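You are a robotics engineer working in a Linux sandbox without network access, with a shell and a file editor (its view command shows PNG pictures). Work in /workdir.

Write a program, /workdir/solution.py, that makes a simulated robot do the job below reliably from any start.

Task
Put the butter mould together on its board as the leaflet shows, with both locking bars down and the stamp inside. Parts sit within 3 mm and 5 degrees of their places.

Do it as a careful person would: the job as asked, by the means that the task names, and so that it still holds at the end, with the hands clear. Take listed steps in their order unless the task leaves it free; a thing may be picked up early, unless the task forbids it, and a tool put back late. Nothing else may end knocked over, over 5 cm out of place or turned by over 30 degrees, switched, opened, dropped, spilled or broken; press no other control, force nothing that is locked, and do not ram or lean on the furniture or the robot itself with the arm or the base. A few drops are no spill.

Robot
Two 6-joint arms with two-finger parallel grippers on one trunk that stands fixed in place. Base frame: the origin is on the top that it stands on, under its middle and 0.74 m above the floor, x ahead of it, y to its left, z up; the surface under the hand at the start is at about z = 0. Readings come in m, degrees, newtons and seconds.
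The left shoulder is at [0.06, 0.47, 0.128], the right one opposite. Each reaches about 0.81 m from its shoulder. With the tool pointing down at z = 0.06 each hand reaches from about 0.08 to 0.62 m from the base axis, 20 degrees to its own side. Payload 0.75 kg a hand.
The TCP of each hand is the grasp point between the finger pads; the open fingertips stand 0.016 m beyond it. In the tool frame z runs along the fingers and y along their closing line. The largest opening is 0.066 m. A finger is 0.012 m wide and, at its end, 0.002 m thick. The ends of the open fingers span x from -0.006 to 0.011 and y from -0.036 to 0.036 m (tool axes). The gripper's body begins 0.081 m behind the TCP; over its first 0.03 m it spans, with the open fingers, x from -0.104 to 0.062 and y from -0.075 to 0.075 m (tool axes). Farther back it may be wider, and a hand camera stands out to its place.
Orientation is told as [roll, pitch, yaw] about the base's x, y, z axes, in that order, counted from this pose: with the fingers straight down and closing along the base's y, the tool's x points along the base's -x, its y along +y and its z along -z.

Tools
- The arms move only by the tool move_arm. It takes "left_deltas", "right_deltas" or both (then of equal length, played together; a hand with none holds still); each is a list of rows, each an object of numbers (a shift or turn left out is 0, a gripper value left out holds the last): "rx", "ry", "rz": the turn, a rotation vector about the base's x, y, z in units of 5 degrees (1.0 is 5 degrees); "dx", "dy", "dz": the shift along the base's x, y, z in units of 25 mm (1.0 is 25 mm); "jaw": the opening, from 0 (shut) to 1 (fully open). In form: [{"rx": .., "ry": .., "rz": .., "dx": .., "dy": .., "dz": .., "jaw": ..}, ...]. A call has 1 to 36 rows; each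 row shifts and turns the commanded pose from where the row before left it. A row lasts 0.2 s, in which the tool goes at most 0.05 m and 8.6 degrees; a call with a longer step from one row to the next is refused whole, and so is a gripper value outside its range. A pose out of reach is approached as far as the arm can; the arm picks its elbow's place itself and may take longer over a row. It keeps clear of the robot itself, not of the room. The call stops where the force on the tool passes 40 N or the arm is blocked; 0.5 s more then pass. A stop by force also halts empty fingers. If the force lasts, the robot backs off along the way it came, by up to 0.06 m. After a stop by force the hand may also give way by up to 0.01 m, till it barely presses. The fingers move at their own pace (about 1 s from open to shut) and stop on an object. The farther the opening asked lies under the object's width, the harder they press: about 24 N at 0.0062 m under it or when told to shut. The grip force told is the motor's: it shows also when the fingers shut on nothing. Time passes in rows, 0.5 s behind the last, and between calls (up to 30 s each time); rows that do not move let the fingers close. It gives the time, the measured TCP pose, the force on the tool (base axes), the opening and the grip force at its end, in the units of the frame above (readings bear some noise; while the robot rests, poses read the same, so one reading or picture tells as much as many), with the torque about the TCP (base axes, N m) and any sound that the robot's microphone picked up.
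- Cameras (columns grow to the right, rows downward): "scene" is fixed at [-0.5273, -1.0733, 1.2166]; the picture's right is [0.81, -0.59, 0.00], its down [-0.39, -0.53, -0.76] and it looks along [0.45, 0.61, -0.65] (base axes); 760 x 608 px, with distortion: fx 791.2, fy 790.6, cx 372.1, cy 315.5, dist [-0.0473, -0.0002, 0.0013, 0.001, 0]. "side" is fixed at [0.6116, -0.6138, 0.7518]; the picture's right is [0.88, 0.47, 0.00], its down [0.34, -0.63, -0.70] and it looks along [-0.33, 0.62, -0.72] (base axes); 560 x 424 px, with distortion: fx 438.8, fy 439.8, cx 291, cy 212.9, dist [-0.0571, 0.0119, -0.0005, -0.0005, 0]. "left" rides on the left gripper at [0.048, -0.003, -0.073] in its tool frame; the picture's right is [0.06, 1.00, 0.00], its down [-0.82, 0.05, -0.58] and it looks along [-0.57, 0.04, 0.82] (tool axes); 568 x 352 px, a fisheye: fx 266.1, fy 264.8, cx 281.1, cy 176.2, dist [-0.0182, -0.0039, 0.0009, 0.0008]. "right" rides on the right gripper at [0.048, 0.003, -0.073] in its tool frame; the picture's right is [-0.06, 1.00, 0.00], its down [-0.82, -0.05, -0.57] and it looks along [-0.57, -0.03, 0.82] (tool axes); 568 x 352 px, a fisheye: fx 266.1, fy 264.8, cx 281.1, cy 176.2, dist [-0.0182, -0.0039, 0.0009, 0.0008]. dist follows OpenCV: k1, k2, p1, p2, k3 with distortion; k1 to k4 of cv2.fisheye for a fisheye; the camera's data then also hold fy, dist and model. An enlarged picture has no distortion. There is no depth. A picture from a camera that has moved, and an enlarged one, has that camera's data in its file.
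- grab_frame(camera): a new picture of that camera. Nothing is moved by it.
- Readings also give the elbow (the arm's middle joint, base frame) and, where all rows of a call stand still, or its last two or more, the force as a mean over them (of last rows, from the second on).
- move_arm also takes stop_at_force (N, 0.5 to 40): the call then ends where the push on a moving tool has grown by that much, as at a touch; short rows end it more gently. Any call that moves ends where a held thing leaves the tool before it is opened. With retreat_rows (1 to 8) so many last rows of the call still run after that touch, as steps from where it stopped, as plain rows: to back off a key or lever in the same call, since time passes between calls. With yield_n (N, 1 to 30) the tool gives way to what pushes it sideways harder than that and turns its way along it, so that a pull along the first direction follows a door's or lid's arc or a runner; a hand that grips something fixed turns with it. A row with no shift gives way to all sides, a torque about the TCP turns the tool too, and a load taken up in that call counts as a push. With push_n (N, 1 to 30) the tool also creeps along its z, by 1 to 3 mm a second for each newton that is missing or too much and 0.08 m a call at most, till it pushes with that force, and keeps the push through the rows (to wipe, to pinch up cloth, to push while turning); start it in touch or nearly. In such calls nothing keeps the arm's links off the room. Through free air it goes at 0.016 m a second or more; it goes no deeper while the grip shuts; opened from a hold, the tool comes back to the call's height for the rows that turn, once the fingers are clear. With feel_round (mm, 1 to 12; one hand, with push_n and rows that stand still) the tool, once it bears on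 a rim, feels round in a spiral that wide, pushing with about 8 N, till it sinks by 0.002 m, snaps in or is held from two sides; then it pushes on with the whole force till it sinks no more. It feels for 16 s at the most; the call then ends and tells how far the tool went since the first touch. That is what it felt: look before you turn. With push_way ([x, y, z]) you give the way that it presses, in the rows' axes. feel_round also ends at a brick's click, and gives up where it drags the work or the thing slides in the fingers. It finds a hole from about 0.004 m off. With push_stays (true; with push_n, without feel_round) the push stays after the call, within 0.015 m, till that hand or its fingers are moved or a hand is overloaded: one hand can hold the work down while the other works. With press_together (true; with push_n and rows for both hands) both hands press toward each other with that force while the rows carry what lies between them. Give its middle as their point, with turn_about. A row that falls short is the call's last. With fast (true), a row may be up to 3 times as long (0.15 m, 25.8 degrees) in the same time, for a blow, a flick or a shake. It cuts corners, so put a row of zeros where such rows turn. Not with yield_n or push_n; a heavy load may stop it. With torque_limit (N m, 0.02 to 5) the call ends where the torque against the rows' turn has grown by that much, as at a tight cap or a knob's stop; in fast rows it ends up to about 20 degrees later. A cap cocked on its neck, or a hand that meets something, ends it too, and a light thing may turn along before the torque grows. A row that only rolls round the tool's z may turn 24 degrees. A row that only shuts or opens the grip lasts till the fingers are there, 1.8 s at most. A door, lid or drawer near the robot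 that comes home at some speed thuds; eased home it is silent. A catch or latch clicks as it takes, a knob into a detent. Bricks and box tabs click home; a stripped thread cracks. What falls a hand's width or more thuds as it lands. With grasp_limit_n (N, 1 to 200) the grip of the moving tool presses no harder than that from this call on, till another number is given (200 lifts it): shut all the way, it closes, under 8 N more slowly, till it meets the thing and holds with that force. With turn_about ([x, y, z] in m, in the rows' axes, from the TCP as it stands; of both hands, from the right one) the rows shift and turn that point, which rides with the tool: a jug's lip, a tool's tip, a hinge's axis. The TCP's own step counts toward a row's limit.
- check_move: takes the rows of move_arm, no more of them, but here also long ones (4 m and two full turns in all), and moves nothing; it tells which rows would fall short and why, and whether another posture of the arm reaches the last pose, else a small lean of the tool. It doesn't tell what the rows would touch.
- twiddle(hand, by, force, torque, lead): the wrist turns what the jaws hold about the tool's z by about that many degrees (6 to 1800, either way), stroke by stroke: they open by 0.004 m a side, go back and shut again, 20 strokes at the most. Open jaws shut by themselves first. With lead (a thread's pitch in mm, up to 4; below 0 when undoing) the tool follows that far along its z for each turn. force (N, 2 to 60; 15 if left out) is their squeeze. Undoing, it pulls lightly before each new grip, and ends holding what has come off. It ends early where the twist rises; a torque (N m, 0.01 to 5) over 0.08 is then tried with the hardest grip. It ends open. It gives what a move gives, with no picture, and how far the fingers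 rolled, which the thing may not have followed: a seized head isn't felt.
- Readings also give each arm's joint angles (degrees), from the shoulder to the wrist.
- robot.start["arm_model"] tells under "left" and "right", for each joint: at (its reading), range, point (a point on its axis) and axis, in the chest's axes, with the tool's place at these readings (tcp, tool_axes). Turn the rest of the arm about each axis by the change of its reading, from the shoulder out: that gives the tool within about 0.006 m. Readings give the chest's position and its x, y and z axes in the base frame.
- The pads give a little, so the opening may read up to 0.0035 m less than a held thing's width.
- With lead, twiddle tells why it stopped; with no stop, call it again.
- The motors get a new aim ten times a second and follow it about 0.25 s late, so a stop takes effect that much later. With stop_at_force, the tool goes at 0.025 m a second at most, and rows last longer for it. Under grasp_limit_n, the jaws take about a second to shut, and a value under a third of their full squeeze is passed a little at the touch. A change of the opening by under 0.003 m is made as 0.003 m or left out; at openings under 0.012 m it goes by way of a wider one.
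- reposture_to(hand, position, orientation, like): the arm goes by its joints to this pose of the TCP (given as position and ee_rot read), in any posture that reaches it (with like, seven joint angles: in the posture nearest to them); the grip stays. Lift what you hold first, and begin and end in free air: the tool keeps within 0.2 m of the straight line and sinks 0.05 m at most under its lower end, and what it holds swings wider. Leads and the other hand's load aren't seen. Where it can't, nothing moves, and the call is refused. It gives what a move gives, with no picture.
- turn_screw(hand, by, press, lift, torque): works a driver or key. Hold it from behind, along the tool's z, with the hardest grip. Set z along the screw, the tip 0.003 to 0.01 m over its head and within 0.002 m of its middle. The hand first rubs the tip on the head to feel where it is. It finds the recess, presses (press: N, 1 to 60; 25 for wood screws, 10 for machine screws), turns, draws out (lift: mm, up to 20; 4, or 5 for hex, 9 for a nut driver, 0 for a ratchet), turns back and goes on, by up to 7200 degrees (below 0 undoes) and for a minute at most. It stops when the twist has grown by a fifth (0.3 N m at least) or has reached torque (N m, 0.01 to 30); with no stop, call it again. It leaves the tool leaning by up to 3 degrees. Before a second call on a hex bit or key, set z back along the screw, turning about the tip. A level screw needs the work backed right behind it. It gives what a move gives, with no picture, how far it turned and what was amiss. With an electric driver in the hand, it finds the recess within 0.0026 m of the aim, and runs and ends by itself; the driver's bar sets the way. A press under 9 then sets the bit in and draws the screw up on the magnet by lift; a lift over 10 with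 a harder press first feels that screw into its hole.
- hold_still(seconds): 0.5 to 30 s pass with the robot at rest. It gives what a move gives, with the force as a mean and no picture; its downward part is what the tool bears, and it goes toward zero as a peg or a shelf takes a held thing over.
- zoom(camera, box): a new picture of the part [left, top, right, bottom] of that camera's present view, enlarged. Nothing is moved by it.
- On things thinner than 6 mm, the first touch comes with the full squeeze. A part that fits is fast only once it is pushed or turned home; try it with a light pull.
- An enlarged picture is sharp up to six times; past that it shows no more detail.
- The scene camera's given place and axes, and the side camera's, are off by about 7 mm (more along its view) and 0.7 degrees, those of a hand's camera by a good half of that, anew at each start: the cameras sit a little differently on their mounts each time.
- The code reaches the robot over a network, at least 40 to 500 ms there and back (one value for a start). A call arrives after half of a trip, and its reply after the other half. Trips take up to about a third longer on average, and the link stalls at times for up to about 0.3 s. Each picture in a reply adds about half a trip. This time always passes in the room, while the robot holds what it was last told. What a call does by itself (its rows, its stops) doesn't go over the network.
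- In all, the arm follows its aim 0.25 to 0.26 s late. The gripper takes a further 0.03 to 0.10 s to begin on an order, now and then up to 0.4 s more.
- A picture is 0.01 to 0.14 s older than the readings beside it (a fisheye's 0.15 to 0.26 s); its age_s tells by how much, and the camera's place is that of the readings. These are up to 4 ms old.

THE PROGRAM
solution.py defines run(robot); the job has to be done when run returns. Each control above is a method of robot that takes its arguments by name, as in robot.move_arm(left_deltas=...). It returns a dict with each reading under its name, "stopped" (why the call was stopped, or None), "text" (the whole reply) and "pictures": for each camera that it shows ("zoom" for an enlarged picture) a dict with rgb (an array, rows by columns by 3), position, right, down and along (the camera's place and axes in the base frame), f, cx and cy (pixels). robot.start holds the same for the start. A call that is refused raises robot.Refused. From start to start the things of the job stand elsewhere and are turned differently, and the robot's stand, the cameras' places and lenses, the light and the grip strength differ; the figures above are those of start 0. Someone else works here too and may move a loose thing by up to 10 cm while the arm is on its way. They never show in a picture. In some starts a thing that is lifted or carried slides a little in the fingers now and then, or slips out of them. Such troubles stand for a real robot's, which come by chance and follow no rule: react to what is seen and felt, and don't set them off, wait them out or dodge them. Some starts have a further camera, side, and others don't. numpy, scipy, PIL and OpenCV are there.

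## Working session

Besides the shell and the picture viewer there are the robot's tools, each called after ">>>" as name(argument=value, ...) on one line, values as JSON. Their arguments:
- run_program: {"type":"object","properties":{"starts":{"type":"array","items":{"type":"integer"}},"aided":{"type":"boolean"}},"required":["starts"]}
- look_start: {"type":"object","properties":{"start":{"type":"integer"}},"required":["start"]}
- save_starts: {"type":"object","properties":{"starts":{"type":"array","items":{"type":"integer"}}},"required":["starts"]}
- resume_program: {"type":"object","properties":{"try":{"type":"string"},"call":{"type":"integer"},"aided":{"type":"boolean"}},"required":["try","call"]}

Start 0 reads:
t: 0.0
left_position: [0.3301, 0.123, 0.2136]
left_ee_rot: [0.9, 0.8, -0.5]
left_wrist_force: [0.0, -0.5, 0.0]
left_torque: [-0.02, -0.03, -0.04]
left_grip_width: 0.0659
left_grip_force: 0.1
left_joint angles: [52.1, 16.9, 0.0, 70.1, 0.1, 94.2, 51.6]
left_elbow: [0.1488, 0.356, 0.3981]
right_position: [0.3036, -0.1806, 0.2611]
right_ee_rot: [-0.7, 0.7, 0.3]
right_wrist_force: [-0.5, -0.1, 0.4]
right_torque: [-0.01, 0.02, -0.02]
right_grip_width: 0.0659
right_grip_force: 0.0
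right_joint angles: [49.8, 4.8, 0.0, 77.8, 0.2, 98.5, 49.5]
right_elbow: [0.1139, -0.405, 0.4221]
chest position: [-0.0, -0.0001, 0.1279]
chest axes: [[1.0, -0.0002, 0.0], [0.0002, 1.0, 0.0], [0.0, 0.0, 1.0]]
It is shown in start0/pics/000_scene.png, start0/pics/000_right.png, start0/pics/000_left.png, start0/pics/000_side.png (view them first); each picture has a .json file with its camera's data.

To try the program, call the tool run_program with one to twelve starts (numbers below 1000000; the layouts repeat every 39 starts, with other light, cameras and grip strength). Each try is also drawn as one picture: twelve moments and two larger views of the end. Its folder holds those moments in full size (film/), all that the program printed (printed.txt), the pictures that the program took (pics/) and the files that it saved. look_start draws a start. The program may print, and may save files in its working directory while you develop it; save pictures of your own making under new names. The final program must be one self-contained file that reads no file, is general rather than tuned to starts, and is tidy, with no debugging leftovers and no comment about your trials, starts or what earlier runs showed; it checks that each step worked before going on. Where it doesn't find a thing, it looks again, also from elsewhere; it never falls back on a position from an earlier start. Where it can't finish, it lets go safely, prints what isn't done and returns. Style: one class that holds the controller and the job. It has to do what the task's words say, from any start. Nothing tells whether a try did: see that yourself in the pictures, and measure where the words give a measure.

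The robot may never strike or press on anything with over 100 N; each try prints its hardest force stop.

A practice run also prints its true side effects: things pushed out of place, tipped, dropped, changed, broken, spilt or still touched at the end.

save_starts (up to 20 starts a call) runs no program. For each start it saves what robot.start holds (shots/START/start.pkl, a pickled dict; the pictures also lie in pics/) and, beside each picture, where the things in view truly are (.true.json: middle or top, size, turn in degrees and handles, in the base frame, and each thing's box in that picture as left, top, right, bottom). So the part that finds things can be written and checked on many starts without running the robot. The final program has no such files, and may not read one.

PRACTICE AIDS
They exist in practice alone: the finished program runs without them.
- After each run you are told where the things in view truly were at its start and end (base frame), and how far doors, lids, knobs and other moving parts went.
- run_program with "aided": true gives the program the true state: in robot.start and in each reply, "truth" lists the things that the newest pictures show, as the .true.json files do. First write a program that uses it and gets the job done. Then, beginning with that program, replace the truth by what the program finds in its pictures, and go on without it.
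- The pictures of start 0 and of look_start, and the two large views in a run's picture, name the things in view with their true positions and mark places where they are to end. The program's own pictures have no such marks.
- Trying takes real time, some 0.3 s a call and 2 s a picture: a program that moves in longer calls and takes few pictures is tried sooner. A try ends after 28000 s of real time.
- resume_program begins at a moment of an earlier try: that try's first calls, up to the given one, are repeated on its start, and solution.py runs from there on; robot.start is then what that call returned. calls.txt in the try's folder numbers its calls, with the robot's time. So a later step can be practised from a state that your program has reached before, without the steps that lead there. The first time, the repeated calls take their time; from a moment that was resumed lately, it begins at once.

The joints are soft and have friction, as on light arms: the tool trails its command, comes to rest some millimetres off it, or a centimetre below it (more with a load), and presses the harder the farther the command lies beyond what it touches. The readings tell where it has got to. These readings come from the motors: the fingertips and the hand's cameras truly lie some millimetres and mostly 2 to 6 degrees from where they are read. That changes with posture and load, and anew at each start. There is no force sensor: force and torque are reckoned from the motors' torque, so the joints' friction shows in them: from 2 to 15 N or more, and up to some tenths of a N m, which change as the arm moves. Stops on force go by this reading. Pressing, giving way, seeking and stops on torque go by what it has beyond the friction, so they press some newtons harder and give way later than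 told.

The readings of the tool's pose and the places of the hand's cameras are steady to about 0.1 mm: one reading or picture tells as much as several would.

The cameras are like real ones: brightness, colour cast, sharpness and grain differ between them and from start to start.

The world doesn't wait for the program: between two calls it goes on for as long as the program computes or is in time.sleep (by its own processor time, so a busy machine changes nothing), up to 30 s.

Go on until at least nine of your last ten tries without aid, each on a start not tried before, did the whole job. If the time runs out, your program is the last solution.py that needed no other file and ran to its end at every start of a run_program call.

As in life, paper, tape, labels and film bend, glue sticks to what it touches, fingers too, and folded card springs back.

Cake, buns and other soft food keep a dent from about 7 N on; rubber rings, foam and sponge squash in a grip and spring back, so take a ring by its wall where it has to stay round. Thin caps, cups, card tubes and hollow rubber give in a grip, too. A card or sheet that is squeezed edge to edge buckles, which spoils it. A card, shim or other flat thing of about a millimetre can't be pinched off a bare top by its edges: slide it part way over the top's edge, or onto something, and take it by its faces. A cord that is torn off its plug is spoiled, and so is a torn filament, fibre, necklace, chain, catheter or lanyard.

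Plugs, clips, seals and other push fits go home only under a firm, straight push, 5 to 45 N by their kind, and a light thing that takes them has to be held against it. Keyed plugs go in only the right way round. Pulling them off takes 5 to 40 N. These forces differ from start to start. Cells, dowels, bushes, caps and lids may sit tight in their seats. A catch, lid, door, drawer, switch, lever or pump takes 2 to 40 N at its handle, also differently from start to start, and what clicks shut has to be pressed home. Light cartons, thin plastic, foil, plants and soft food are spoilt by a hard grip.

```bash
cd /workdir; ls -laR . | head -50; cat start0/pics/*.json; nproc; free -g; python3 -V
```

```text
.:
total 16
drwxr-xr-x  4 agent agent 4096 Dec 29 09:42 .
drwxr-xr-x 22 root  root  4096 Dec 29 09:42 ..
drwxr-xr-x  2 agent agent 4096 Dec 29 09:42 pics
drwxr-xr-x  3 agent agent 4096 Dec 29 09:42 start0

./pics:
total 8
drwxr-xr-x 2 agent agent 4096 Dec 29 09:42 .
drwxr-xr-x 4 agent agent 4096 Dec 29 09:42 ..

./start0:
total 12
drwxr-xr-x 3 agent agent 4096 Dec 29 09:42 .
drwxr-xr-x 4 agent agent 4096 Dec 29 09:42 ..
drwxr-xr-x 2 agent agent 4096 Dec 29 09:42 pics

./start0/pics:
total 1496
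drwxr-xr-x 2 agent agent   4096 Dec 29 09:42 .
drwxr-xr-x 3 agent agent   4096 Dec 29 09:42 ..
-rw-r--r-- 1 agent agent    275 Jan  1  1970 000_left.json
-rw-r--r-- 1 agent agent 313454 Jan  1  1970 000_left.png
-rw-r--r-- 1 agent agent    277 Jan  1  1970 000_right.json
-rw-r--r-- 1 agent agent 290684 Jan  1  1970 000_right.png
-rw-r--r-- 1 agent agent    278 Jan  1  1970 000_scene.json
-rw-r--r-- 1 agent agent 555783 Jan  1  1970 000_scene.png
-rw-r--r-- 1 agent agent    276 Jan  1  1970 000_side.json
-rw-r--r-- 1 agent agent 342161 Jan  1  1970 000_side.png
{"position": [0.2829, 0.1196, 0.2878], "right": [-0.0524, 0.9985, 0.0167], "down": [0.8246, 0.0339, 0.5648], "along": [0.5633, 0.0433, -0.8251], "f": 266.1, "cx": 281.1, "cy": 176.2, "fy": 264.8, "dist": [-0.0182, -0.0039, 0.0009, 0.0008], "model": "fisheye", "age_s": 0.191}{"position": [0.2573, -0.1769, 0.3341], "right": [0.054, 0.9984, -0.0129], "down": [0.8245, -0.0373, 0.5646], "along": [0.5632, -0.0411, -0.8253], "f": 266.1, "cx": 281.1, "cy": 176.2, "fy": 264.8, "dist": [-0.0182, -0.0039, 0.0009, 0.0008], "model": "fisheye", "age_s": 0.241}{"position": [-0.5273, -1.0733, 1.2166], "right": [0.8054, -0.5927, 0.0], "down": [-0.3873, -0.5264, -0.7569], "along": [0.4486, 0.6097, -0.6535], "f": 791.2, "cx": 372.1, "cy": 315.5, "fy": 790.6, "dist": [-0.0473, -0.0002, 0.0013, 0.001, 0], "model": "radial", "age_s": 0.065}{"position": [0.6116, -0.6138, 0.7518], "right": [0.8836, 0.4682, 0.0], "down": [0.335, -0.6323, -0.6985], "along": [-0.327, 0.6172, -0.7156], "f": 438.8, "cx": 291.0, "cy": 212.9, "fy": 439.8, "dist": [-0.0571, 0.0119, -0.0005, -0.0005, 0], "model": "radial", "age_s": 0.101}2
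               total        used        free      shared  buff/cache   available
Mem:               3           0           3           0           0           3
Swap:              0           0           0
Python 3.13.15
```

View /workdir/start0/pics/000_scene.png

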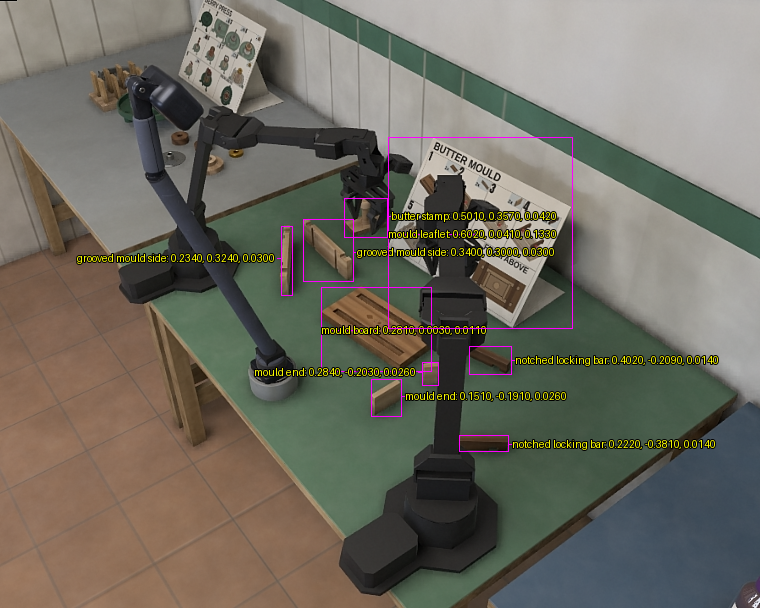

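View /workdir/start0/pics/000_right.png

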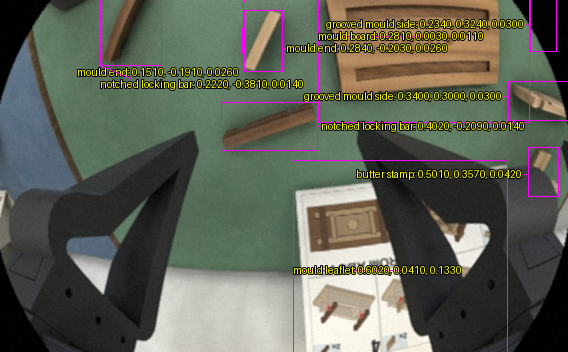

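View /workdir/start0/pics/000_left.png

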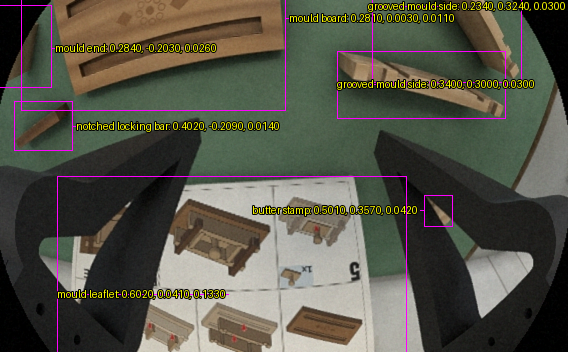

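View /workdir/start0/pics/000_side.png

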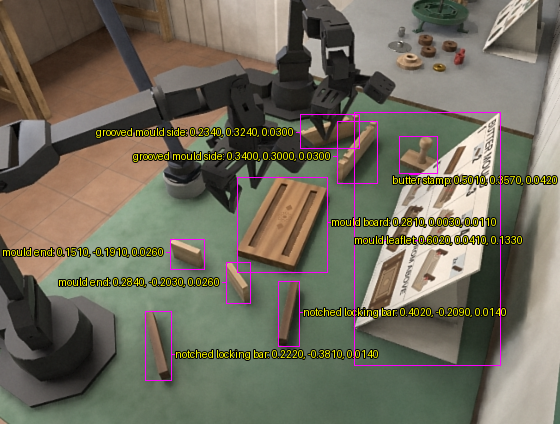

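>>> save_starts(starts=[0,1,2,3,4,5,6,7,8,9,10,11,12,13,14,15,16,17,18,19])

```text
shots/0: start.pkl, pics/000_scene.true.json, pics/000_right.true.json, pics/000_left.true.json, pics/000_side.true.json
shots/1: start.pkl, pics/000_scene.true.json, pics/000_right.true.json, pics/000_left.true.json, pics/000_side.true.json
shots/2: start.pkl, pics/000_scene.true.json, pics/000_right.true.json, pics/000_left.true.json, pics/000_side.true.json
shots/3: start.pkl, pics/000_scene.true.json, pics/000_right.true.json, pics/000_left.true.json, pics/000_side.true.json
shots/4: start.pkl, pics/000_scene.true.json, pics/000_right.true.json, pics/000_left.true.json, pics/000_side.true.json
shots/5: start.pkl, pics/000_scene.true.json, pics/000_right.true.json, pics/000_left.true.json, pics/000_side.true.json
shots/6: start.pkl, pics/000_scene.true.json, pics/000_right.true.json, pics/000_left.true.json, pics/000_side.true.json
shots/7: start.pkl, pics/000_scene.true.json, pics/000_right.true.json, pics/000_left.true.json, pics/000_side.true.json
shots/8: start.pkl, pics/000_scene.true.json, pics/000_right.true.json, pics/000_left.true.json, pics/000_side.true.json
shots/9: start.pkl, pics/000_scene.true.json, pics/000_right.true.json, pics/000_left.true.json, pics/000_side.true.json
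shots/10: start.pkl, pics/000_scene.true.json, pics/000_right.true.json, pics/000_left.true.json, pics/000_side.true.json
shots/11: start.pkl, pics/000_scene.true.json, pics/000_right.true.json, pics/000_left.true.json, pics/000_side.true.json
shots/12: start.pkl, pics/000_scene.true.json, pics/000_right.true.json, pics/000_left.true.json, pics/000_side.true.json
shots/13: start.pkl, pics/000_scene.true.json, pics/000_right.true.json, pics/000_left.true.json, pics/000_side.true.json
shots/14: start.pkl, pics/000_scene.true.json, pics/000_right.true.json, pics/000_left.true.json, pics/000_side.true.json
shots/15: start.pkl, pics/000_scene.true.json, pics/000_right.true.json, pics/000_left.true.json, pics/000_side.true.json
shots/16: start.pkl, pics/000_scene.true.json, pics/000_right.true.json, pics/000_left.true.json, pics/000_side.true.json
shots/17: start.pkl, pics/000_scene.true.json, pics/000_right.true.json, pics/000_left.true.json, pics/000_side.true.json
shots/18: start.pkl, pics/000_scene.true.json, pics/000_right.true.json, pics/000_left.true.json, pics/000_side.true.json
shots/19: start.pkl, pics/000_scene.true.json, pics/000_right.true.json, pics/000_left.true.json, pics/000_side.true.json
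```

>>> look_start(start=1)

```text
t: 0.0
left_position: [0.3506, 0.0334, 0.2118]
left_ee_rot: [1.1, 0.8, -0.5]
left_wrist_force: [0.5, -0.1, 0.9]
left_torque: [-0.01, 0.0, 0.01]
left_grip_width: 0.0659
left_grip_force: 0.0
left_joint angles: [56.4, 42.9, 0.0, 26.7, 0.1, 111.8, 55.8]
left_elbow: [0.197, 0.264, 0.307]
right_position: [0.329, -0.2581, 0.2591]
right_ee_rot: [-0.7, 0.9, 0.2]
right_wrist_force: [-0.5, -0.2, -1.6]
right_torque: [-0.01, -0.01, 0.01]
right_grip_width: 0.0659
right_grip_force: 0.2
right_joint angles: [38.2, -2.3, 0.0, 86.8, 0.0, 96.6, 38.0]
right_elbow: [0.0973, -0.4408, 0.43]
chest position: [-0.0, 0.0002, 0.1279]
chest axes: [[1.0, -0.0002, 0.0], [0.0002, 1.0, 0.0], [0.0, 0.0, 1.0]]
pictures: runs/002_start1/pics/000_scene.png, runs/002_start1/pics/000_right.png, runs/002_start1/pics/000_left.png, runs/002_start1/pics/000_side.png
```

```bash
cd /workdir; ls shots/0 shots/0/pics; cat shots/0/pics/000_scene.true.json; python3 -c "
import pickle
d=pickle.load(open('shots/0/start.pkl','rb'))
for k,v in d.items():
    if k=='pictures':
        for c,p in v.items(): print(c,{a:(b if a!='rgb' else b.shape) for a,b in p.items()})
    else: print(k,repr(v))
"; pip list 2>/dev/null
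```

```text
shots/0:
pics
start.pkl

shots/0/pics:
000_left.json
000_left.png
000_left.true.json
000_right.json
000_right.png
000_right.true.json
000_scene.json
000_scene.png
000_scene.true.json
000_side.json
000_side.png
000_side.true.json
{"time_s": 0.0, "things": [{"name": "mould board", "centre": [0.281, 0.003, 0.011], "size": [0.25, 0.13, 0.022], "yaw": -81.0, "tilt": 0, "foot_top_z": [0.0, 0.022], "box": [321, 287, 431, 371]}, {"name": "grooved mould side", "centre": [0.234, 0.324, 0.03], "size": [0.21, 0.016, 0.06], "yaw": 56.0, "tilt": 0, "foot_top_z": [0.0, 0.06], "box": [281, 226, 292, 295]}, {"name": "mould end", "centre": [0.151, -0.191, 0.026], "size": [0.012, 0.069, 0.052], "yaw": -87.0, "tilt": 0, "foot_top_z": [0.0, 0.052], "box": [371, 379, 401, 416]}, {"name": "notched locking bar", "centre": [0.222, -0.381, 0.014], "size": [0.016, 0.128, 0.028], "yaw": 51.0, "tilt": 0, "foot_top_z": [0.0, 0.028], "box": [459, 435, 508, 451]}, {"name": "grooved mould side", "centre": [0.34, 0.3, 0.03], "size": [0.21, 0.016, 0.06], "yaw": 87.0, "tilt": 0, "foot_top_z": [0.0, 0.06], "box": [303, 219, 353, 281]}, {"name": "mould end", "centre": [0.284, -0.203, 0.026], "size": [0.012, 0.069, 0.052], "yaw": -119.0, "tilt": 0, "foot_top_z": [0.0, 0.052], "box": [422, 362, 438, 385]}, {"name": "notched locking bar", "centre": [0.402, -0.209, 0.014], "size": [0.016, 0.128, 0.028], "yaw": -163.0, "tilt": 0, "foot_top_z": [0.0, 0.028], "box": [469, 346, 511, 374]}, {"name": "butter stamp", "centre": [0.501, 0.357, 0.042], "size": [0.097, 0.058, 0.084], "yaw": 171.0, "tilt": 0, "foot_top_z": [0.0, 0.084], "box": [344, 198, 387, 237]}, {"name": "mould leaflet", "centre": [0.602, 0.041, 0.133], "size": [0.42, 0.193, 0.265], "yaw": -85.0, "tilt": 0, "foot_top_z": [0.0, 0.265], "box":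 [388, 137, 572, 328]}]}stopped None
text 't: 0.0\nleft_position: [0.3301, 0.123, 0.2136]\nleft_ee_rot: [0.9, 0.8, -0.5]\nleft_wrist_force: [0.0, -0.5, 0.0]\nleft_torque: [-0.02, -0.03, -0.04]\nleft_grip_width: 0.0659\nleft_grip_force: 0.1\nleft_joint angles: [52.1, 16.9, 0.0, 70.1, 0.1, 94.2, 51.6]\nleft_elbow: [0.1488, 0.356, 0.3981]\nright_position: [0.3036, -0.1806, 0.2611]\nright_ee_rot: [-0.7, 0.7, 0.3]\nright_wrist_force: [-0.5, -0.1, 0.4]\nright_torque: [-0.01, 0.02, -0.02]\nright_grip_width: 0.0659\nright_grip_force: 0.0\nright_joint angles: [49.8, 4.8, 0.0, 77.8, 0.2, 98.5, 49.5]\nright_elbow: [0.1139, -0.405, 0.4221]\nchest position: [-0.0, -0.0001, 0.1279]\nchest axes: [[1.0, -0.0002, 0.0], [0.0002, 1.0, 0.0], [0.0, 0.0, 1.0]]'
t 0.0
left_position [0.3301, 0.123, 0.2136]
left_ee_rot [0.9, 0.8, -0.5]
left_wrist_force [0.0, -0.5, 0.0]
left_torque [-0.02, -0.03, -0.04]
left_grip_width 0.0659
left_grip_force 0.1
left_joint angles [52.1, 16.9, 0.0, 70.1, 0.1, 94.2, 51.6]
left_elbow [0.1488, 0.356, 0.3981]
right_position [0.3036, -0.1806, 0.2611]
right_ee_rot [-0.7, 0.7, 0.3]
right_wrist_force [-0.5, -0.1, 0.4]
right_torque [-0.01, 0.02, -0.02]
right_grip_width 0.0659
right_grip_force 0.0
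right_joint angles [49.8, 4.8, 0.0, 77.8, 0.2, 98.5, 49.5]
right_elbow [0.1139, -0.405, 0.4221]
chest position [-0.0, -0.0001, 0.1279]
chest axes [[1.0, -0.0002, 0.0], [0.0002, 1.0, 0.0], [0.0, 0.0, 1.0]]
scene {'position': array([-0.5273, -1.0733,  1.2166]), 'right': array([ 0.8054, -0.5927,  0.    ]), 'down': array([-0.3873, -0.5264, -0.7569]), 'along': array([ 0.4486,  0.6097, -0.6535]), 'f': 791.2, 'cx': 372.1, 'cy': 315.5, 'fy': 790.6, 'dist': array([-0.0473, -0.0002,  0.0013,  0.001 ,  0.    ]), 'model': 'radial', 'age_s': 0.065, 'rgb': (608, 760, 3)}
right {'position': array([ 0.2573, -0.1769,  0.3341]), 'right': array([ 0.054 ,  0.9984, -0.0129]), 'down': array([ 0.8245, -0.0373,  0.5646]), 'along': array([ 0.5632, -0.0411, -0.8253]), 'f': 266.1, 'cx': 281.1, 'cy': 176.2, 'fy': 264.8, 'dist': array([-0.0182, -0.0039,  0.0009,  0.0008]), 'model': 'fisheye', 'age_s': 0.241, 'rgb': (352, 568, 3)}
left {'position': array([0.2829, 0.1196, 0.2878]), 'right': array([-0.0524,  0.9985,  0.0167]), 'down': array([0.8246, 0.0339, 0.5648]), 'along': array([ 0.5633,  0.0433, -0.8251]), 'f': 266.1, 'cx': 281.1, 'cy': 176.2, 'fy': 264.8, 'dist': array([-0.0182, -0.0039,  0.0009,  0.0008]), 'model': 'fisheye', 'age_s': 0.191, 'rgb': (352, 568, 3)}
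side {'position': array([ 0.6116, -0.6138,  0.7518]), 'right': array([0.8836, 0.4682, 0.    ]), 'down': array([ 0.335 , -0.6323, -0.6985]), 'along': array([-0.327 ,  0.6172, -0.7156]), 'f': 438.8, 'cx': 291.0, 'cy': 212.9, 'fy': 439.8, 'dist': array([-0.0571,  0.0119, -0.0005, -0.0005,  0.    ]), 'model': 'radial', 'age_s': 0.101, 'rgb': (424, 560, 3)}
arm_model {'left': {'at': [52.06, 16.93, 0.0, 70.08, 0.06, 94.23, 51.55], 'range': [[-175.0, 175.0], [-104.0, 70.0], [0.0, 0.0], [2.0, 178.0], [-175.0, 175.0], [-105.0, 126.0], [-175.0, 175.0]], 'point': [[0.06, 0.47, -0.048], [0.06, 0.47, 0.0], [0.06, 0.47, 0.0], [0.1487, 0.3562, 0.2697], [0.2716, 0.1987, 0.2801], [0.333, 0.1199, 0.2854], [0.3315, 0.1216, 0.1806]], 'axis': [[0.0, 0.0, -1.0], [0.7886, 0.6149, 0.0], [0.0, 0.0, 0.0], [0.7886, 0.6149, 0.0], [-0.614, 0.7875, -0.0522], [0.7887, 0.6148, -0.001], [0.0141, -0.0164, 0.9998]], 'slides': [False, False, False, False, False, False, False], 'tcp': [0.3302, 0.1232, 0.0857], 'tool_axes': [[-0.9999, 0.008, 0.0134], [0.0082, 0.9998, 0.0163], [-0.0133, 0.0164, -0.9998]]}, 'right': {'at': [49.83, 4.82, 0.0, 77.76, 0.16, 98.45, 49.49], 'range': [[-175.0, 175.0], [-104.0, 70.0], [0.0, 0.0], [2.0, 178.0], [-175.0, 175.0], [-105.0, 126.0], [-175.0, 175.0]], 'point': [[0.06, -0.47, -0.048], [0.06, -0.47, 0.0], [0.06, -0.47, 0.0], [0.1145, -0.4054, 0.294], [0.2425, -0.2539, 0.3198], [0.3064, -0.1781, 0.3327], [0.305, -0.1793, 0.228]], 'axis': [[0.0, 0.0, 1.0], [-0.7641, 0.6451, 0.0], [0.0, 0.0, 0.0], [-0.7641, 0.6451, 0.0], [0.6397, 0.7577, 0.1292], [-0.7643, 0.6448, 0.0028], [-0.0137, -0.0119, -0.9998]], 'slides': [False, False, False, False, False, False, False], 'tcp': [0.3038, -0.1805, 0.133], 'tool_axes': [[-0.9999, -0.0054, 0.013], [-0.0055, 0.9999, -0.0118], [-0.0129, -0.0119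, -0.9998]]}}
```

View /workdir/runs/002_start1/pics/000_scene.png

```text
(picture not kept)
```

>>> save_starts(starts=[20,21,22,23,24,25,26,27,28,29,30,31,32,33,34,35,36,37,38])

```text
shots/20: start.pkl, pics/000_scene.true.json, pics/000_right.true.json, pics/000_left.true.json, pics/000_side.true.json
shots/21: start.pkl, pics/000_scene.true.json, pics/000_right.true.json, pics/000_left.true.json, pics/000_side.true.json
shots/22: start.pkl, pics/000_scene.true.json, pics/000_right.true.json, pics/000_left.true.json, pics/000_side.true.json
shots/23: start.pkl, pics/000_scene.true.json, pics/000_right.true.json, pics/000_left.true.json, pics/000_side.true.json
shots/24: start.pkl, pics/000_scene.true.json, pics/000_right.true.json, pics/000_left.true.json, pics/000_side.true.json
shots/25: start.pkl, pics/000_scene.true.json, pics/000_right.true.json, pics/000_left.true.json, pics/000_side.true.json
shots/26: start.pkl, pics/000_scene.true.json, pics/000_right.true.json, pics/000_left.true.json, pics/000_side.true.json
shots/27: start.pkl, pics/000_scene.true.json, pics/000_right.true.json, pics/000_left.true.json, pics/000_side.true.json
shots/28: start.pkl, pics/000_scene.true.json, pics/000_right.true.json, pics/000_left.true.json, pics/000_side.true.json
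shots/29: start.pkl, pics/000_scene.true.json, pics/000_right.true.json, pics/000_left.true.json, pics/000_side.true.json
shots/30: start.pkl, pics/000_scene.true.json, pics/000_right.true.json, pics/000_left.true.json, pics/000_side.true.json
shots/31: start.pkl, pics/000_scene.true.json, pics/000_right.true.json, pics/000_left.true.json, pics/000_side.true.json
shots/32: start.pkl, pics/000_scene.true.json, pics/000_right.true.json, pics/000_left.true.json, pics/000_side.true.json
shots/33: start.pkl, pics/000_scene.true.json, pics/000_right.true.json, pics/000_left.true.json, pics/000_side.true.json
shots/34: start.pkl, pics/000_scene.true.json, pics/000_right.true.json, pics/000_left.true.json, pics/000_side.true.json
shots/35: start.pkl, pics/000_scene.true.json, pics/000_right.true.json, pics/000_left.true.json, pics/000_side.true.json
shots/36: start.pkl, pics/000_scene.true.json, pics/000_right.true.json, pics/000_left.true.json, pics/000_side.true.json
shots/37: start.pkl, pics/000_scene.true.json, pics/000_right.true.json, pics/000_left.true.json, pics/000_side.true.json
shots/38: start.pkl, pics/000_scene.true.json, pics/000_right.true.json, pics/000_left.true.json, pics/000_side.true.json
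```

```bash
cd /workdir; cat > lay.py <<'E'
import json,pickle,glob,numpy as np,cv2
ims=[]
for s in range(39):
    d=pickle.load(open(f'shots/{s}/start.pkl','rb'))
    th={}
    for f in glob.glob(f'shots/{s}/pics/*.true.json'):
        for t in json.load(open(f))['things']:
            th[(t['name'],tuple(t['centre']))]=t
    print(s,list(d['pictures']),np.round(d['pictures']['scene']['position'],2),d['pictures']['scene']['f'],d['pictures']['scene']['rgb'].shape,d['pictures']['left']['rgb'].shape,d['pictures']['left']['f'], d['arm_model']['left']['point'][1], d['chest position'],d['left_position'],d['right_position'])
    for t in sorted(th.values(),key=lambda t:t['name']): print('    ',t['name'],t['centre'],t['size'],t['yaw'],t['tilt']) if s<4 else None
    im=np.full((330,420,3),255,np.uint8)
    P=lambda x,y:(int(210-y*380),int(290-x*380))
    for t in th.values():
        a=np.radians(t['yaw']);R=np.array([[np.cos(a),-np.sin(a)],[np.sin(a),np.cos(a)]])
        c=np.array([[1,1],[1,-1],[-1,-1],[-1,1]])*np.array(t['size'][:2])/2@R.T+t['centre'][:2]
        col={'mould board':(0,100,200),'grooved mould side':(0,0,255),'mould end':(0,160,0),'notched locking bar':(0,0,0),'butter stamp':(255,0,0)}.get(t['name'],(150,150,150))
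        cv2.polylines(im,[np.array([P(*p) for p in c])],True,col,1)
        cv2.line(im,P(*t['centre'][:2]),P(*(t['centre'][:2]+R@[0.03,0])),col,1)
    for h in('left','right'):
        cv2.circle(im,P(*d['arm_model'][h]['point'][1][:2]),25,(0,0,0),1)
    cv2.circle(im,P(0,0),12,(0,0,0),1)
    cv2.putText(im,str(s),(5,20),0,0.7,(0,0,0),2)
    cv2.rectangle(im,(0,0),(419,329),(0,0,0),1)
    ims.append(im)
ims.append(ims[0]*0)
for k in range(2):
    cv2.imwrite(f'lay{k}.png',np.vstack([np.hstack(ims[k*20+r*4:k*20+r*4+4]) for r in range(5)]))
E
python3 lay.py; python3 -c "
import numpy,scipy,cv2,PIL;print(numpy.__version__,scipy.__version__,cv2.__version__,PIL.__version__)
try:
    import matplotlib;print('mpl')
except Exception as e:print(e)
"; which gcc g++
```

```text
0 ['scene', 'right', 'left', 'side'] [-0.53 -1.07  1.22] 791.2 (608, 760, 3) (352, 568, 3) 266.1 [0.06, 0.47, 0.0] [-0.0, -0.0001, 0.1279] [0.3301, 0.123, 0.2136] [0.3036, -0.1806, 0.2611]
     butter stamp [0.501, 0.357, 0.042] [0.097, 0.058, 0.084] 171.0 0
     grooved mould side [0.234, 0.324, 0.03] [0.21, 0.016, 0.06] 56.0 0
     grooved mould side [0.34, 0.3, 0.03] [0.21, 0.016, 0.06] 87.0 0
     mould board [0.281, 0.003, 0.011] [0.25, 0.13, 0.022] -81.0 0
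     mould end [0.151, -0.191, 0.026] [0.012, 0.069, 0.052] -87.0 0
     mould end [0.284, -0.203, 0.026] [0.012, 0.069, 0.052] -119.0 0
     mould leaflet [0.602, 0.041, 0.133] [0.42, 0.193, 0.265] -85.0 0
     notched locking bar [0.222, -0.381, 0.014] [0.016, 0.128, 0.028] 51.0 0
     notched locking bar [0.402, -0.209, 0.014] [0.016, 0.128, 0.028] -163.0 0
1 ['scene', 'right', 'left', 'side'] [-0.54 -0.62  0.94] 791.2 (608, 760, 3) (352, 568, 3) 266.1 [0.06, 0.47, 0.0] [-0.0, 0.0002, 0.1279] [0.3506, 0.0334, 0.2118] [0.329, -0.2581, 0.2591]
     butter stamp [0.392, 0.196, 0.042] [0.097, 0.058, 0.084] 78.0 0
     grooved mould side [0.099, 0.241, 0.03] [0.21, 0.016, 0.06] -49.0 0
     grooved mould side [0.396, 0.342, 0.03] [0.21, 0.016, 0.06] 37.0 0
     mould board [0.205, -0.047, 0.011] [0.25, 0.13, 0.022] -23.0 0
     mould end [0.191, -0.214, 0.026] [0.012, 0.069, 0.052] -109.0 0
     mould end [0.058, -0.24, 0.026] [0.012, 0.069, 0.052] -133.0 0
     mould leaflet [0.57, -0.099, 0.133] [0.42, 0.193, 0.265] -95.0 0
     notched locking bar [0.355, -0.271, 0.014] [0.016, 0.128, 0.028] -68.0 0
     notched locking bar [0.257, -0.372, 0.014] [0.016, 0.128, 0.028] 74.0 0
2 ['scene', 'right', 'left', 'side'] [-0.32 -0.52  0.69] 791.2 (608, 760, 3) (352, 568, 3) 266.1 [0.06, 0.47, 0.0] [0.0001, -0.0001, 0.1279] [0.3449, 0.0717, 0.2124] [0.3044, -0.1808, 0.2855]
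     butter stamp [0.463, 0.316, 0.042] [0.097, 0.058, 0.084] -67.0 0
     grooved mould side [0.173, 0.325, 0.03] [0.21, 0.016, 0.06] 67.0 0
     grooved mould side [0.35, 0.283, 0.03] [0.21, 0.016, 0.06] 81.0 0
     mould board [0.353, 0.009, 0.011] [0.25, 0.13, 0.022] -8.0 0
     mould end [0.161, -0.231, 0.026] [0.012, 0.069, 0.052] -92.0 0
     mould end [0.248, -0.289, 0.026] [0.012, 0.069, 0.052] -94.0 0
     mould leaflet [0.611, -0.055, 0.133] [0.42, 0.193, 0.265] -93.0 0
     notched locking bar [0.251, -0.16, 0.014] [0.016, 0.128, 0.028] -116.0 0
     notched locking bar [0.378, -0.338, 0.014] [0.016, 0.128, 0.028] -98.0 0
3 ['scene', 'right', 'left', 'side'] [-0.67 -0.63  0.89] 791.2 (608, 760, 3) (352, 568, 3) 266.1 [0.06, 0.47, 0.0] [0.0001, -0.0003, 0.1279] [0.3449, 0.073, 0.2459] [0.3297, -0.2575, 0.2743]
     butter stamp [0.375, 0.344, 0.042] [0.097, 0.058, 0.084] -53.0 0
     grooved mould side [0.32, 0.044, 0.03] [0.21, 0.016, 0.06] 110.0 0
     grooved mould side [0.125, 0.252, 0.03] [0.21, 0.016, 0.06] 55.0 0
     mould board [0.171, -0.022, 0.011] [0.25, 0.13, 0.022] -85.0 0
     mould end [0.181, -0.192, 0.026] [0.012, 0.069, 0.052] -96.0 0
     mould end [0.042, -0.275, 0.026] [0.012, 0.069, 0.052] -99.0 0
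     mould leaflet [0.492, 0.039, 0.133] [0.42, 0.193, 0.265] -92.0 0
     notched locking bar [0.318, -0.255, 0.014] [0.016, 0.128, 0.028] 108.0 0
     notched locking bar [0.035, -0.161, 0.014] [0.016, 0.128, 0.028] -10.0 0
4 ['scene', 'right', 'left', 'side'] [-0.2   0.39  0.78] 607.6 (608, 760, 3) (352, 568, 3) 266.1 [0.06, 0.47, 0.0] [-0.0001, -0.0001, 0.1279] [0.3495, 0.0418, 0.2121] [0.3145, -0.2758, 0.2831]
5 ['scene', 'right', 'left', 'side'] [-0.39  0.85  1.5 ] 791.2 (608, 760, 3) (352, 568, 3) 266.1 [0.06, 0.47, 0.0] [0.0001, -0.0002, 0.1279] [0.3348, 0.1124, 0.2534] [0.3697, -0.1936, 0.214]
6 ['scene', 'right', 'left', 'side'] [-0.5   1.05  1.23] 791.2 (608, 760, 3) (352, 568, 3) 266.1 [0.06, 0.47, 0.0] [-0.0001, 0.0001, 0.1279] [0.372, 0.1897, 0.2142] [0.3203, -0.1474, 0.2725]
7 ['scene', 'right', 'left', 'side'] [-0.27  0.51  0.77] 702.5 (608, 760, 3) (352, 568, 3) 266.1 [0.06, 0.47, 0.0] [-0.0001, 0.0001, 0.1281] [0.3506, 0.2272, 0.2148] [0.3259, -0.1339, 0.2515]
8 ['scene', 'right', 'left', 'side'] [-0.13  0.45  0.9 ] 591.8 (608, 760, 3) (352, 568, 3) 266.1 [0.06, 0.47, 0.0] [0.0001, 0.0, 0.128] [0.3339, 0.1151, 0.2128] [0.3617, -0.2075, 0.2133]
9 ['scene', 'right', 'left', 'side'] [-0.24  0.73  1.09] 791.2 (608, 760, 3) (352, 568, 3) 266.1 [0.06, 0.47, 0.0] [0.0, 0.0, 0.128] [0.3487, 0.0477, 0.2124] [0.3607, -0.2908, 0.2371]
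10 ['scene', 'right', 'left', 'side'] [-0.61  0.98  1.25] 791.2 (608, 760, 3) (352, 568, 3) 266.1 [0.06, 0.47, 0.0] [0.0001, 0.0, 0.1282] [0.3288, 0.1282, 0.2348] [0.3151, -0.159, 0.2718]
11 ['scene', 'right', 'left', 'side'] [0.5  0.7  0.75] 606.7 (608, 760, 3) (352, 568, 3) 266.1 [0.06, 0.47, 0.0] [0.0001, 0.0001, 0.128] [0.3398, 0.0925, 0.2115] [0.3419, -0.2405, 0.2545]
12 ['scene', 'right', 'left', 'side'] [-0.11 -0.41  0.83] 688.7 (608, 760, 3) (352, 568, 3) 266.1 [0.06, 0.47, 0.0] [-0.0001, -0.0, 0.1279] [0.3221, 0.1439, 0.214] [0.3725, -0.1861, 0.2137]
13 ['scene', 'right', 'left', 'side'] [-0.22 -0.49  0.88] 635.4 (608, 760, 3) (352, 568, 3) 266.1 [0.06, 0.47, 0.0] [-0.0, 0.0002, 0.128] [0.3427, 0.0834, 0.2413] [0.3113, -0.1686, 0.2695]
14 ['scene', 'right', 'left', 'side'] [-0.38 -0.7   0.95] 791.2 (608, 760, 3) (352, 568, 3) 266.1 [0.06, 0.47, 0.0] [0.0001, 0.0, 0.1279] [0.3212, 0.1492, 0.2868] [0.3146, -0.1604, 0.2701]
15 ['scene', 'right', 'left', 'side'] [-0.18  0.52  0.78] 630.0 (608, 760, 3) (352, 568, 3) 266.1 [0.06, 0.47, 0.0] [-0.0, 0.0002, 0.1278] [0.3438, 0.0785, 0.2129] [0.3014, -0.1844, 0.264]
16 ['scene', 'right', 'left', 'side'] [-0.26  0.88  1.09] 791.2 (608, 760, 3) (352, 568, 3) 266.1 [0.06, 0.47, 0.0] [-0.0001, 0.0001, 0.128] [0.3369, 0.1039, 0.2133] [0.3218, -0.1423, 0.2139]
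17 ['scene', 'right', 'left', 'side'] [-0.31 -0.44  0.64] 658.0 (608, 760, 3) (352, 568, 3) 266.1 [0.06, 0.47, 0.0] [-0.0, 0.0001, 0.1279] [0.3602, 0.2117, 0.2138] [0.3388, -0.0926, 0.2128]
18 ['scene', 'right', 'left', 'side'] [0.44 1.04 0.85] 791.2 (608, 760, 3) (352, 568, 3) 266.1 [0.06, 0.47, 0.0] [0.0, -0.0001, 0.1279] [0.3494, 0.0424, 0.2117] [0.3558, -0.2889, 0.2158]
19 ['scene', 'right', 'left', 'side'] [-0.4  -0.48  0.71] 621.7 (608, 760, 3) (352, 568, 3) 266.1 [0.06, 0.47, 0.0] [-0.0001, -0.0001, 0.1279] [0.3511, 0.028, 0.2118] [0.3754, -0.3539, 0.268]
20 ['scene', 'right', 'left', 'side'] [-0.35  0.76  1.48] 791.2 (608, 760, 3) (352, 568, 3) 266.1 [0.06, 0.47, 0.0] [0.0, 0.0002, 0.128] [0.3339, 0.114, 0.2119] [0.3278, -0.127, 0.2127]
21 ['scene', 'right', 'left', 'side'] [-0.42  0.71  1.17] 775.0 (608, 760, 3) (352, 568, 3) 266.1 [0.06, 0.47, 0.0] [-0.0002, 0.0001, 0.128] [0.3961, 0.4681, 0.2785] [0.358, -0.4256, 0.2851]
22 ['scene', 'right', 'left', 'side'] [-0.46  0.88  1.41] 791.2 (608, 760, 3) (352, 568, 3) 266.1 [0.06, 0.47, 0.0] [-0.0001, -0.0002, 0.128] [0.3394, 0.096, 0.2132] [0.3615, -0.2081, 0.2148]
23 ['scene', 'right', 'left', 'side'] [-0.11  0.46  0.87] 551.8 (608, 760, 3) (352, 568, 3) 266.1 [0.06, 0.47, 0.0] [0.0002, 0.0, 0.1279] [0.2875, -0.0057, 0.2118] [0.3233, -0.4801, 0.3063]
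24 ['scene', 'right', 'left', 'side'] [-0.07  0.64  0.89] 634.5 (608, 760, 3) (352, 568, 3) 266.1 [0.06, 0.47, 0.0] [0.0001, -0.0001, 0.1282] [0.3006, 0.1877, 0.251] [0.3285, -0.1261, 0.214]
25 ['scene', 'right', 'left', 'side'] [-0.21  0.86  1.06] 791.2 (608, 760, 3) (352, 568, 3) 266.1 [0.06, 0.47, 0.0] [0.0001, 0.0002, 0.1279] [0.3442, 0.0766, 0.2124] [0.3549, -0.2196, 0.215]
26 ['scene', 'right', 'left', 'side'] [-0.24 -0.48  0.68] 733.4 (608, 760, 3) (352, 568, 3) 266.1 [0.06, 0.47, 0.0] [0.0, 0.0001, 0.1279] [0.3395, 0.0962, 0.2337] [0.2953, -0.1944, 0.264]
27 ['scene', 'right', 'left', 'side'] [ 0.15 -0.53  0.94] 660.3 (608, 760, 3) (352, 568, 3) 266.1 [0.06, 0.47, 0.0] [0.0001, 0.0001, 0.128] [0.3404, 0.0914, 0.213] [0.3775, -0.2572, 0.2145]
28 ['scene', 'right', 'left', 'side'] [-0.69  1.1   1.21] 791.2 (608, 760, 3) (352, 568, 3) 266.1 [0.06, 0.47, 0.0] [0.0, 0.0001, 0.128] [0.2907, 0.2021, 0.2703] [0.338, -0.098, 0.2448]
29 ['scene', 'right', 'left', 'side'] [-0.09  1.06  1.33] 791.2 (608, 760, 3) (352, 568, 3) 266.1 [0.06, 0.47, 0.0] [0.0001, -0.0001, 0.1281] [0.3414, 0.089, 0.2124] [0.3495, -0.228, 0.2149]
30 ['scene', 'right', 'left', 'side'] [-0.3   1.02  1.37] 791.2 (608, 760, 3) (352, 568, 3) 266.1 [0.06, 0.47, 0.0] [0.0001, -0.0, 0.1279] [0.3505, 0.0369, 0.2117] [0.2708, -0.2276, 0.3117]
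31 ['scene', 'right', 'left', 'side'] [-0.21 -0.47  0.94] 783.3 (608, 760, 3) (352, 568, 3) 266.1 [0.06, 0.47, 0.0] [0.0002, -0.0, 0.1278] [0.286, 0.3057, 0.3222] [0.3945, -0.4694, 0.2019]
32 ['scene', 'right', 'left', 'side'] [-0.06  0.58  0.93] 715.8 (608, 760, 3) (352, 568, 3) 266.1 [0.06, 0.47, 0.0] [-0.0001, -0.0001, 0.1283] [0.3324, 0.1186, 0.2133] [0.2929, -0.1988, 0.2718]
33 ['scene', 'right', 'left', 'side'] [-0.15  0.63  1.16] 791.2 (608, 760, 3) (352, 568, 3) 266.1 [0.06, 0.47, 0.0] [-0.0, -0.0001, 0.1281] [0.3368, 0.1072, 0.2559] [0.3159, -0.1567, 0.266]
34 ['scene', 'right', 'left', 'side'] [ 1.05 -0.73  0.8 ] 791.2 (608, 760, 3) (352, 568, 3) 266.1 [0.06, 0.47, 0.0] [-0.0, -0.0, 0.1279] [0.3509, 0.2269, 0.2146] [0.3509, -0.0252, 0.2146]
35 ['scene', 'right', 'left', 'side'] [-0.23  0.82  1.11] 791.2 (608, 760, 3) (352, 568, 3) 266.1 [0.06, 0.47, 0.0] [0.0001, 0.0001, 0.1279] [0.325, 0.1366, 0.2136] [0.3729, -0.1869, 0.2145]
36 ['scene', 'right', 'left', 'side'] [-0.96 -1.39  1.28] 791.2 (608, 760, 3) (352, 568, 3) 266.1 [0.06, 0.47, 0.0] [0.0001, 0.0001, 0.1279] [0.3306, 0.1232, 0.2135] [0.4077, -0.2597, 0.214]
37 ['scene', 'right', 'left', 'side'] [-0.2  -0.39  0.73] 731.0 (608, 760, 3) (352, 568, 3) 266.1 [0.06, 0.47, 0.0] [-0.0, -0.0001, 0.1279] [0.3537, 0.2221, 0.2144] [0.331, -0.1176, 0.2135]
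38 ['scene', 'right', 'left', 'side'] [-0.26  0.71  0.65] 765.8 (608, 760, 3) (352, 568, 3) 266.1 [0.06, 0.47, 0.0] [0.0001, -0.0002, 0.128] [0.4016, 0.3043, 0.2148] [0.3424, -0.08, 0.2381]
2.3.5 1.16.1 4.12.0 12.3.0
No module named 'matplotlib'which: no gcc in (/usr/local/sbin:/usr/local/bin:/usr/sbin:/usr/bin:/sbin:/bin)
which: no g++ in (/usr/local/sbin:/usr/local/bin:/usr/sbin:/usr/bin:/sbin:/bin)
```

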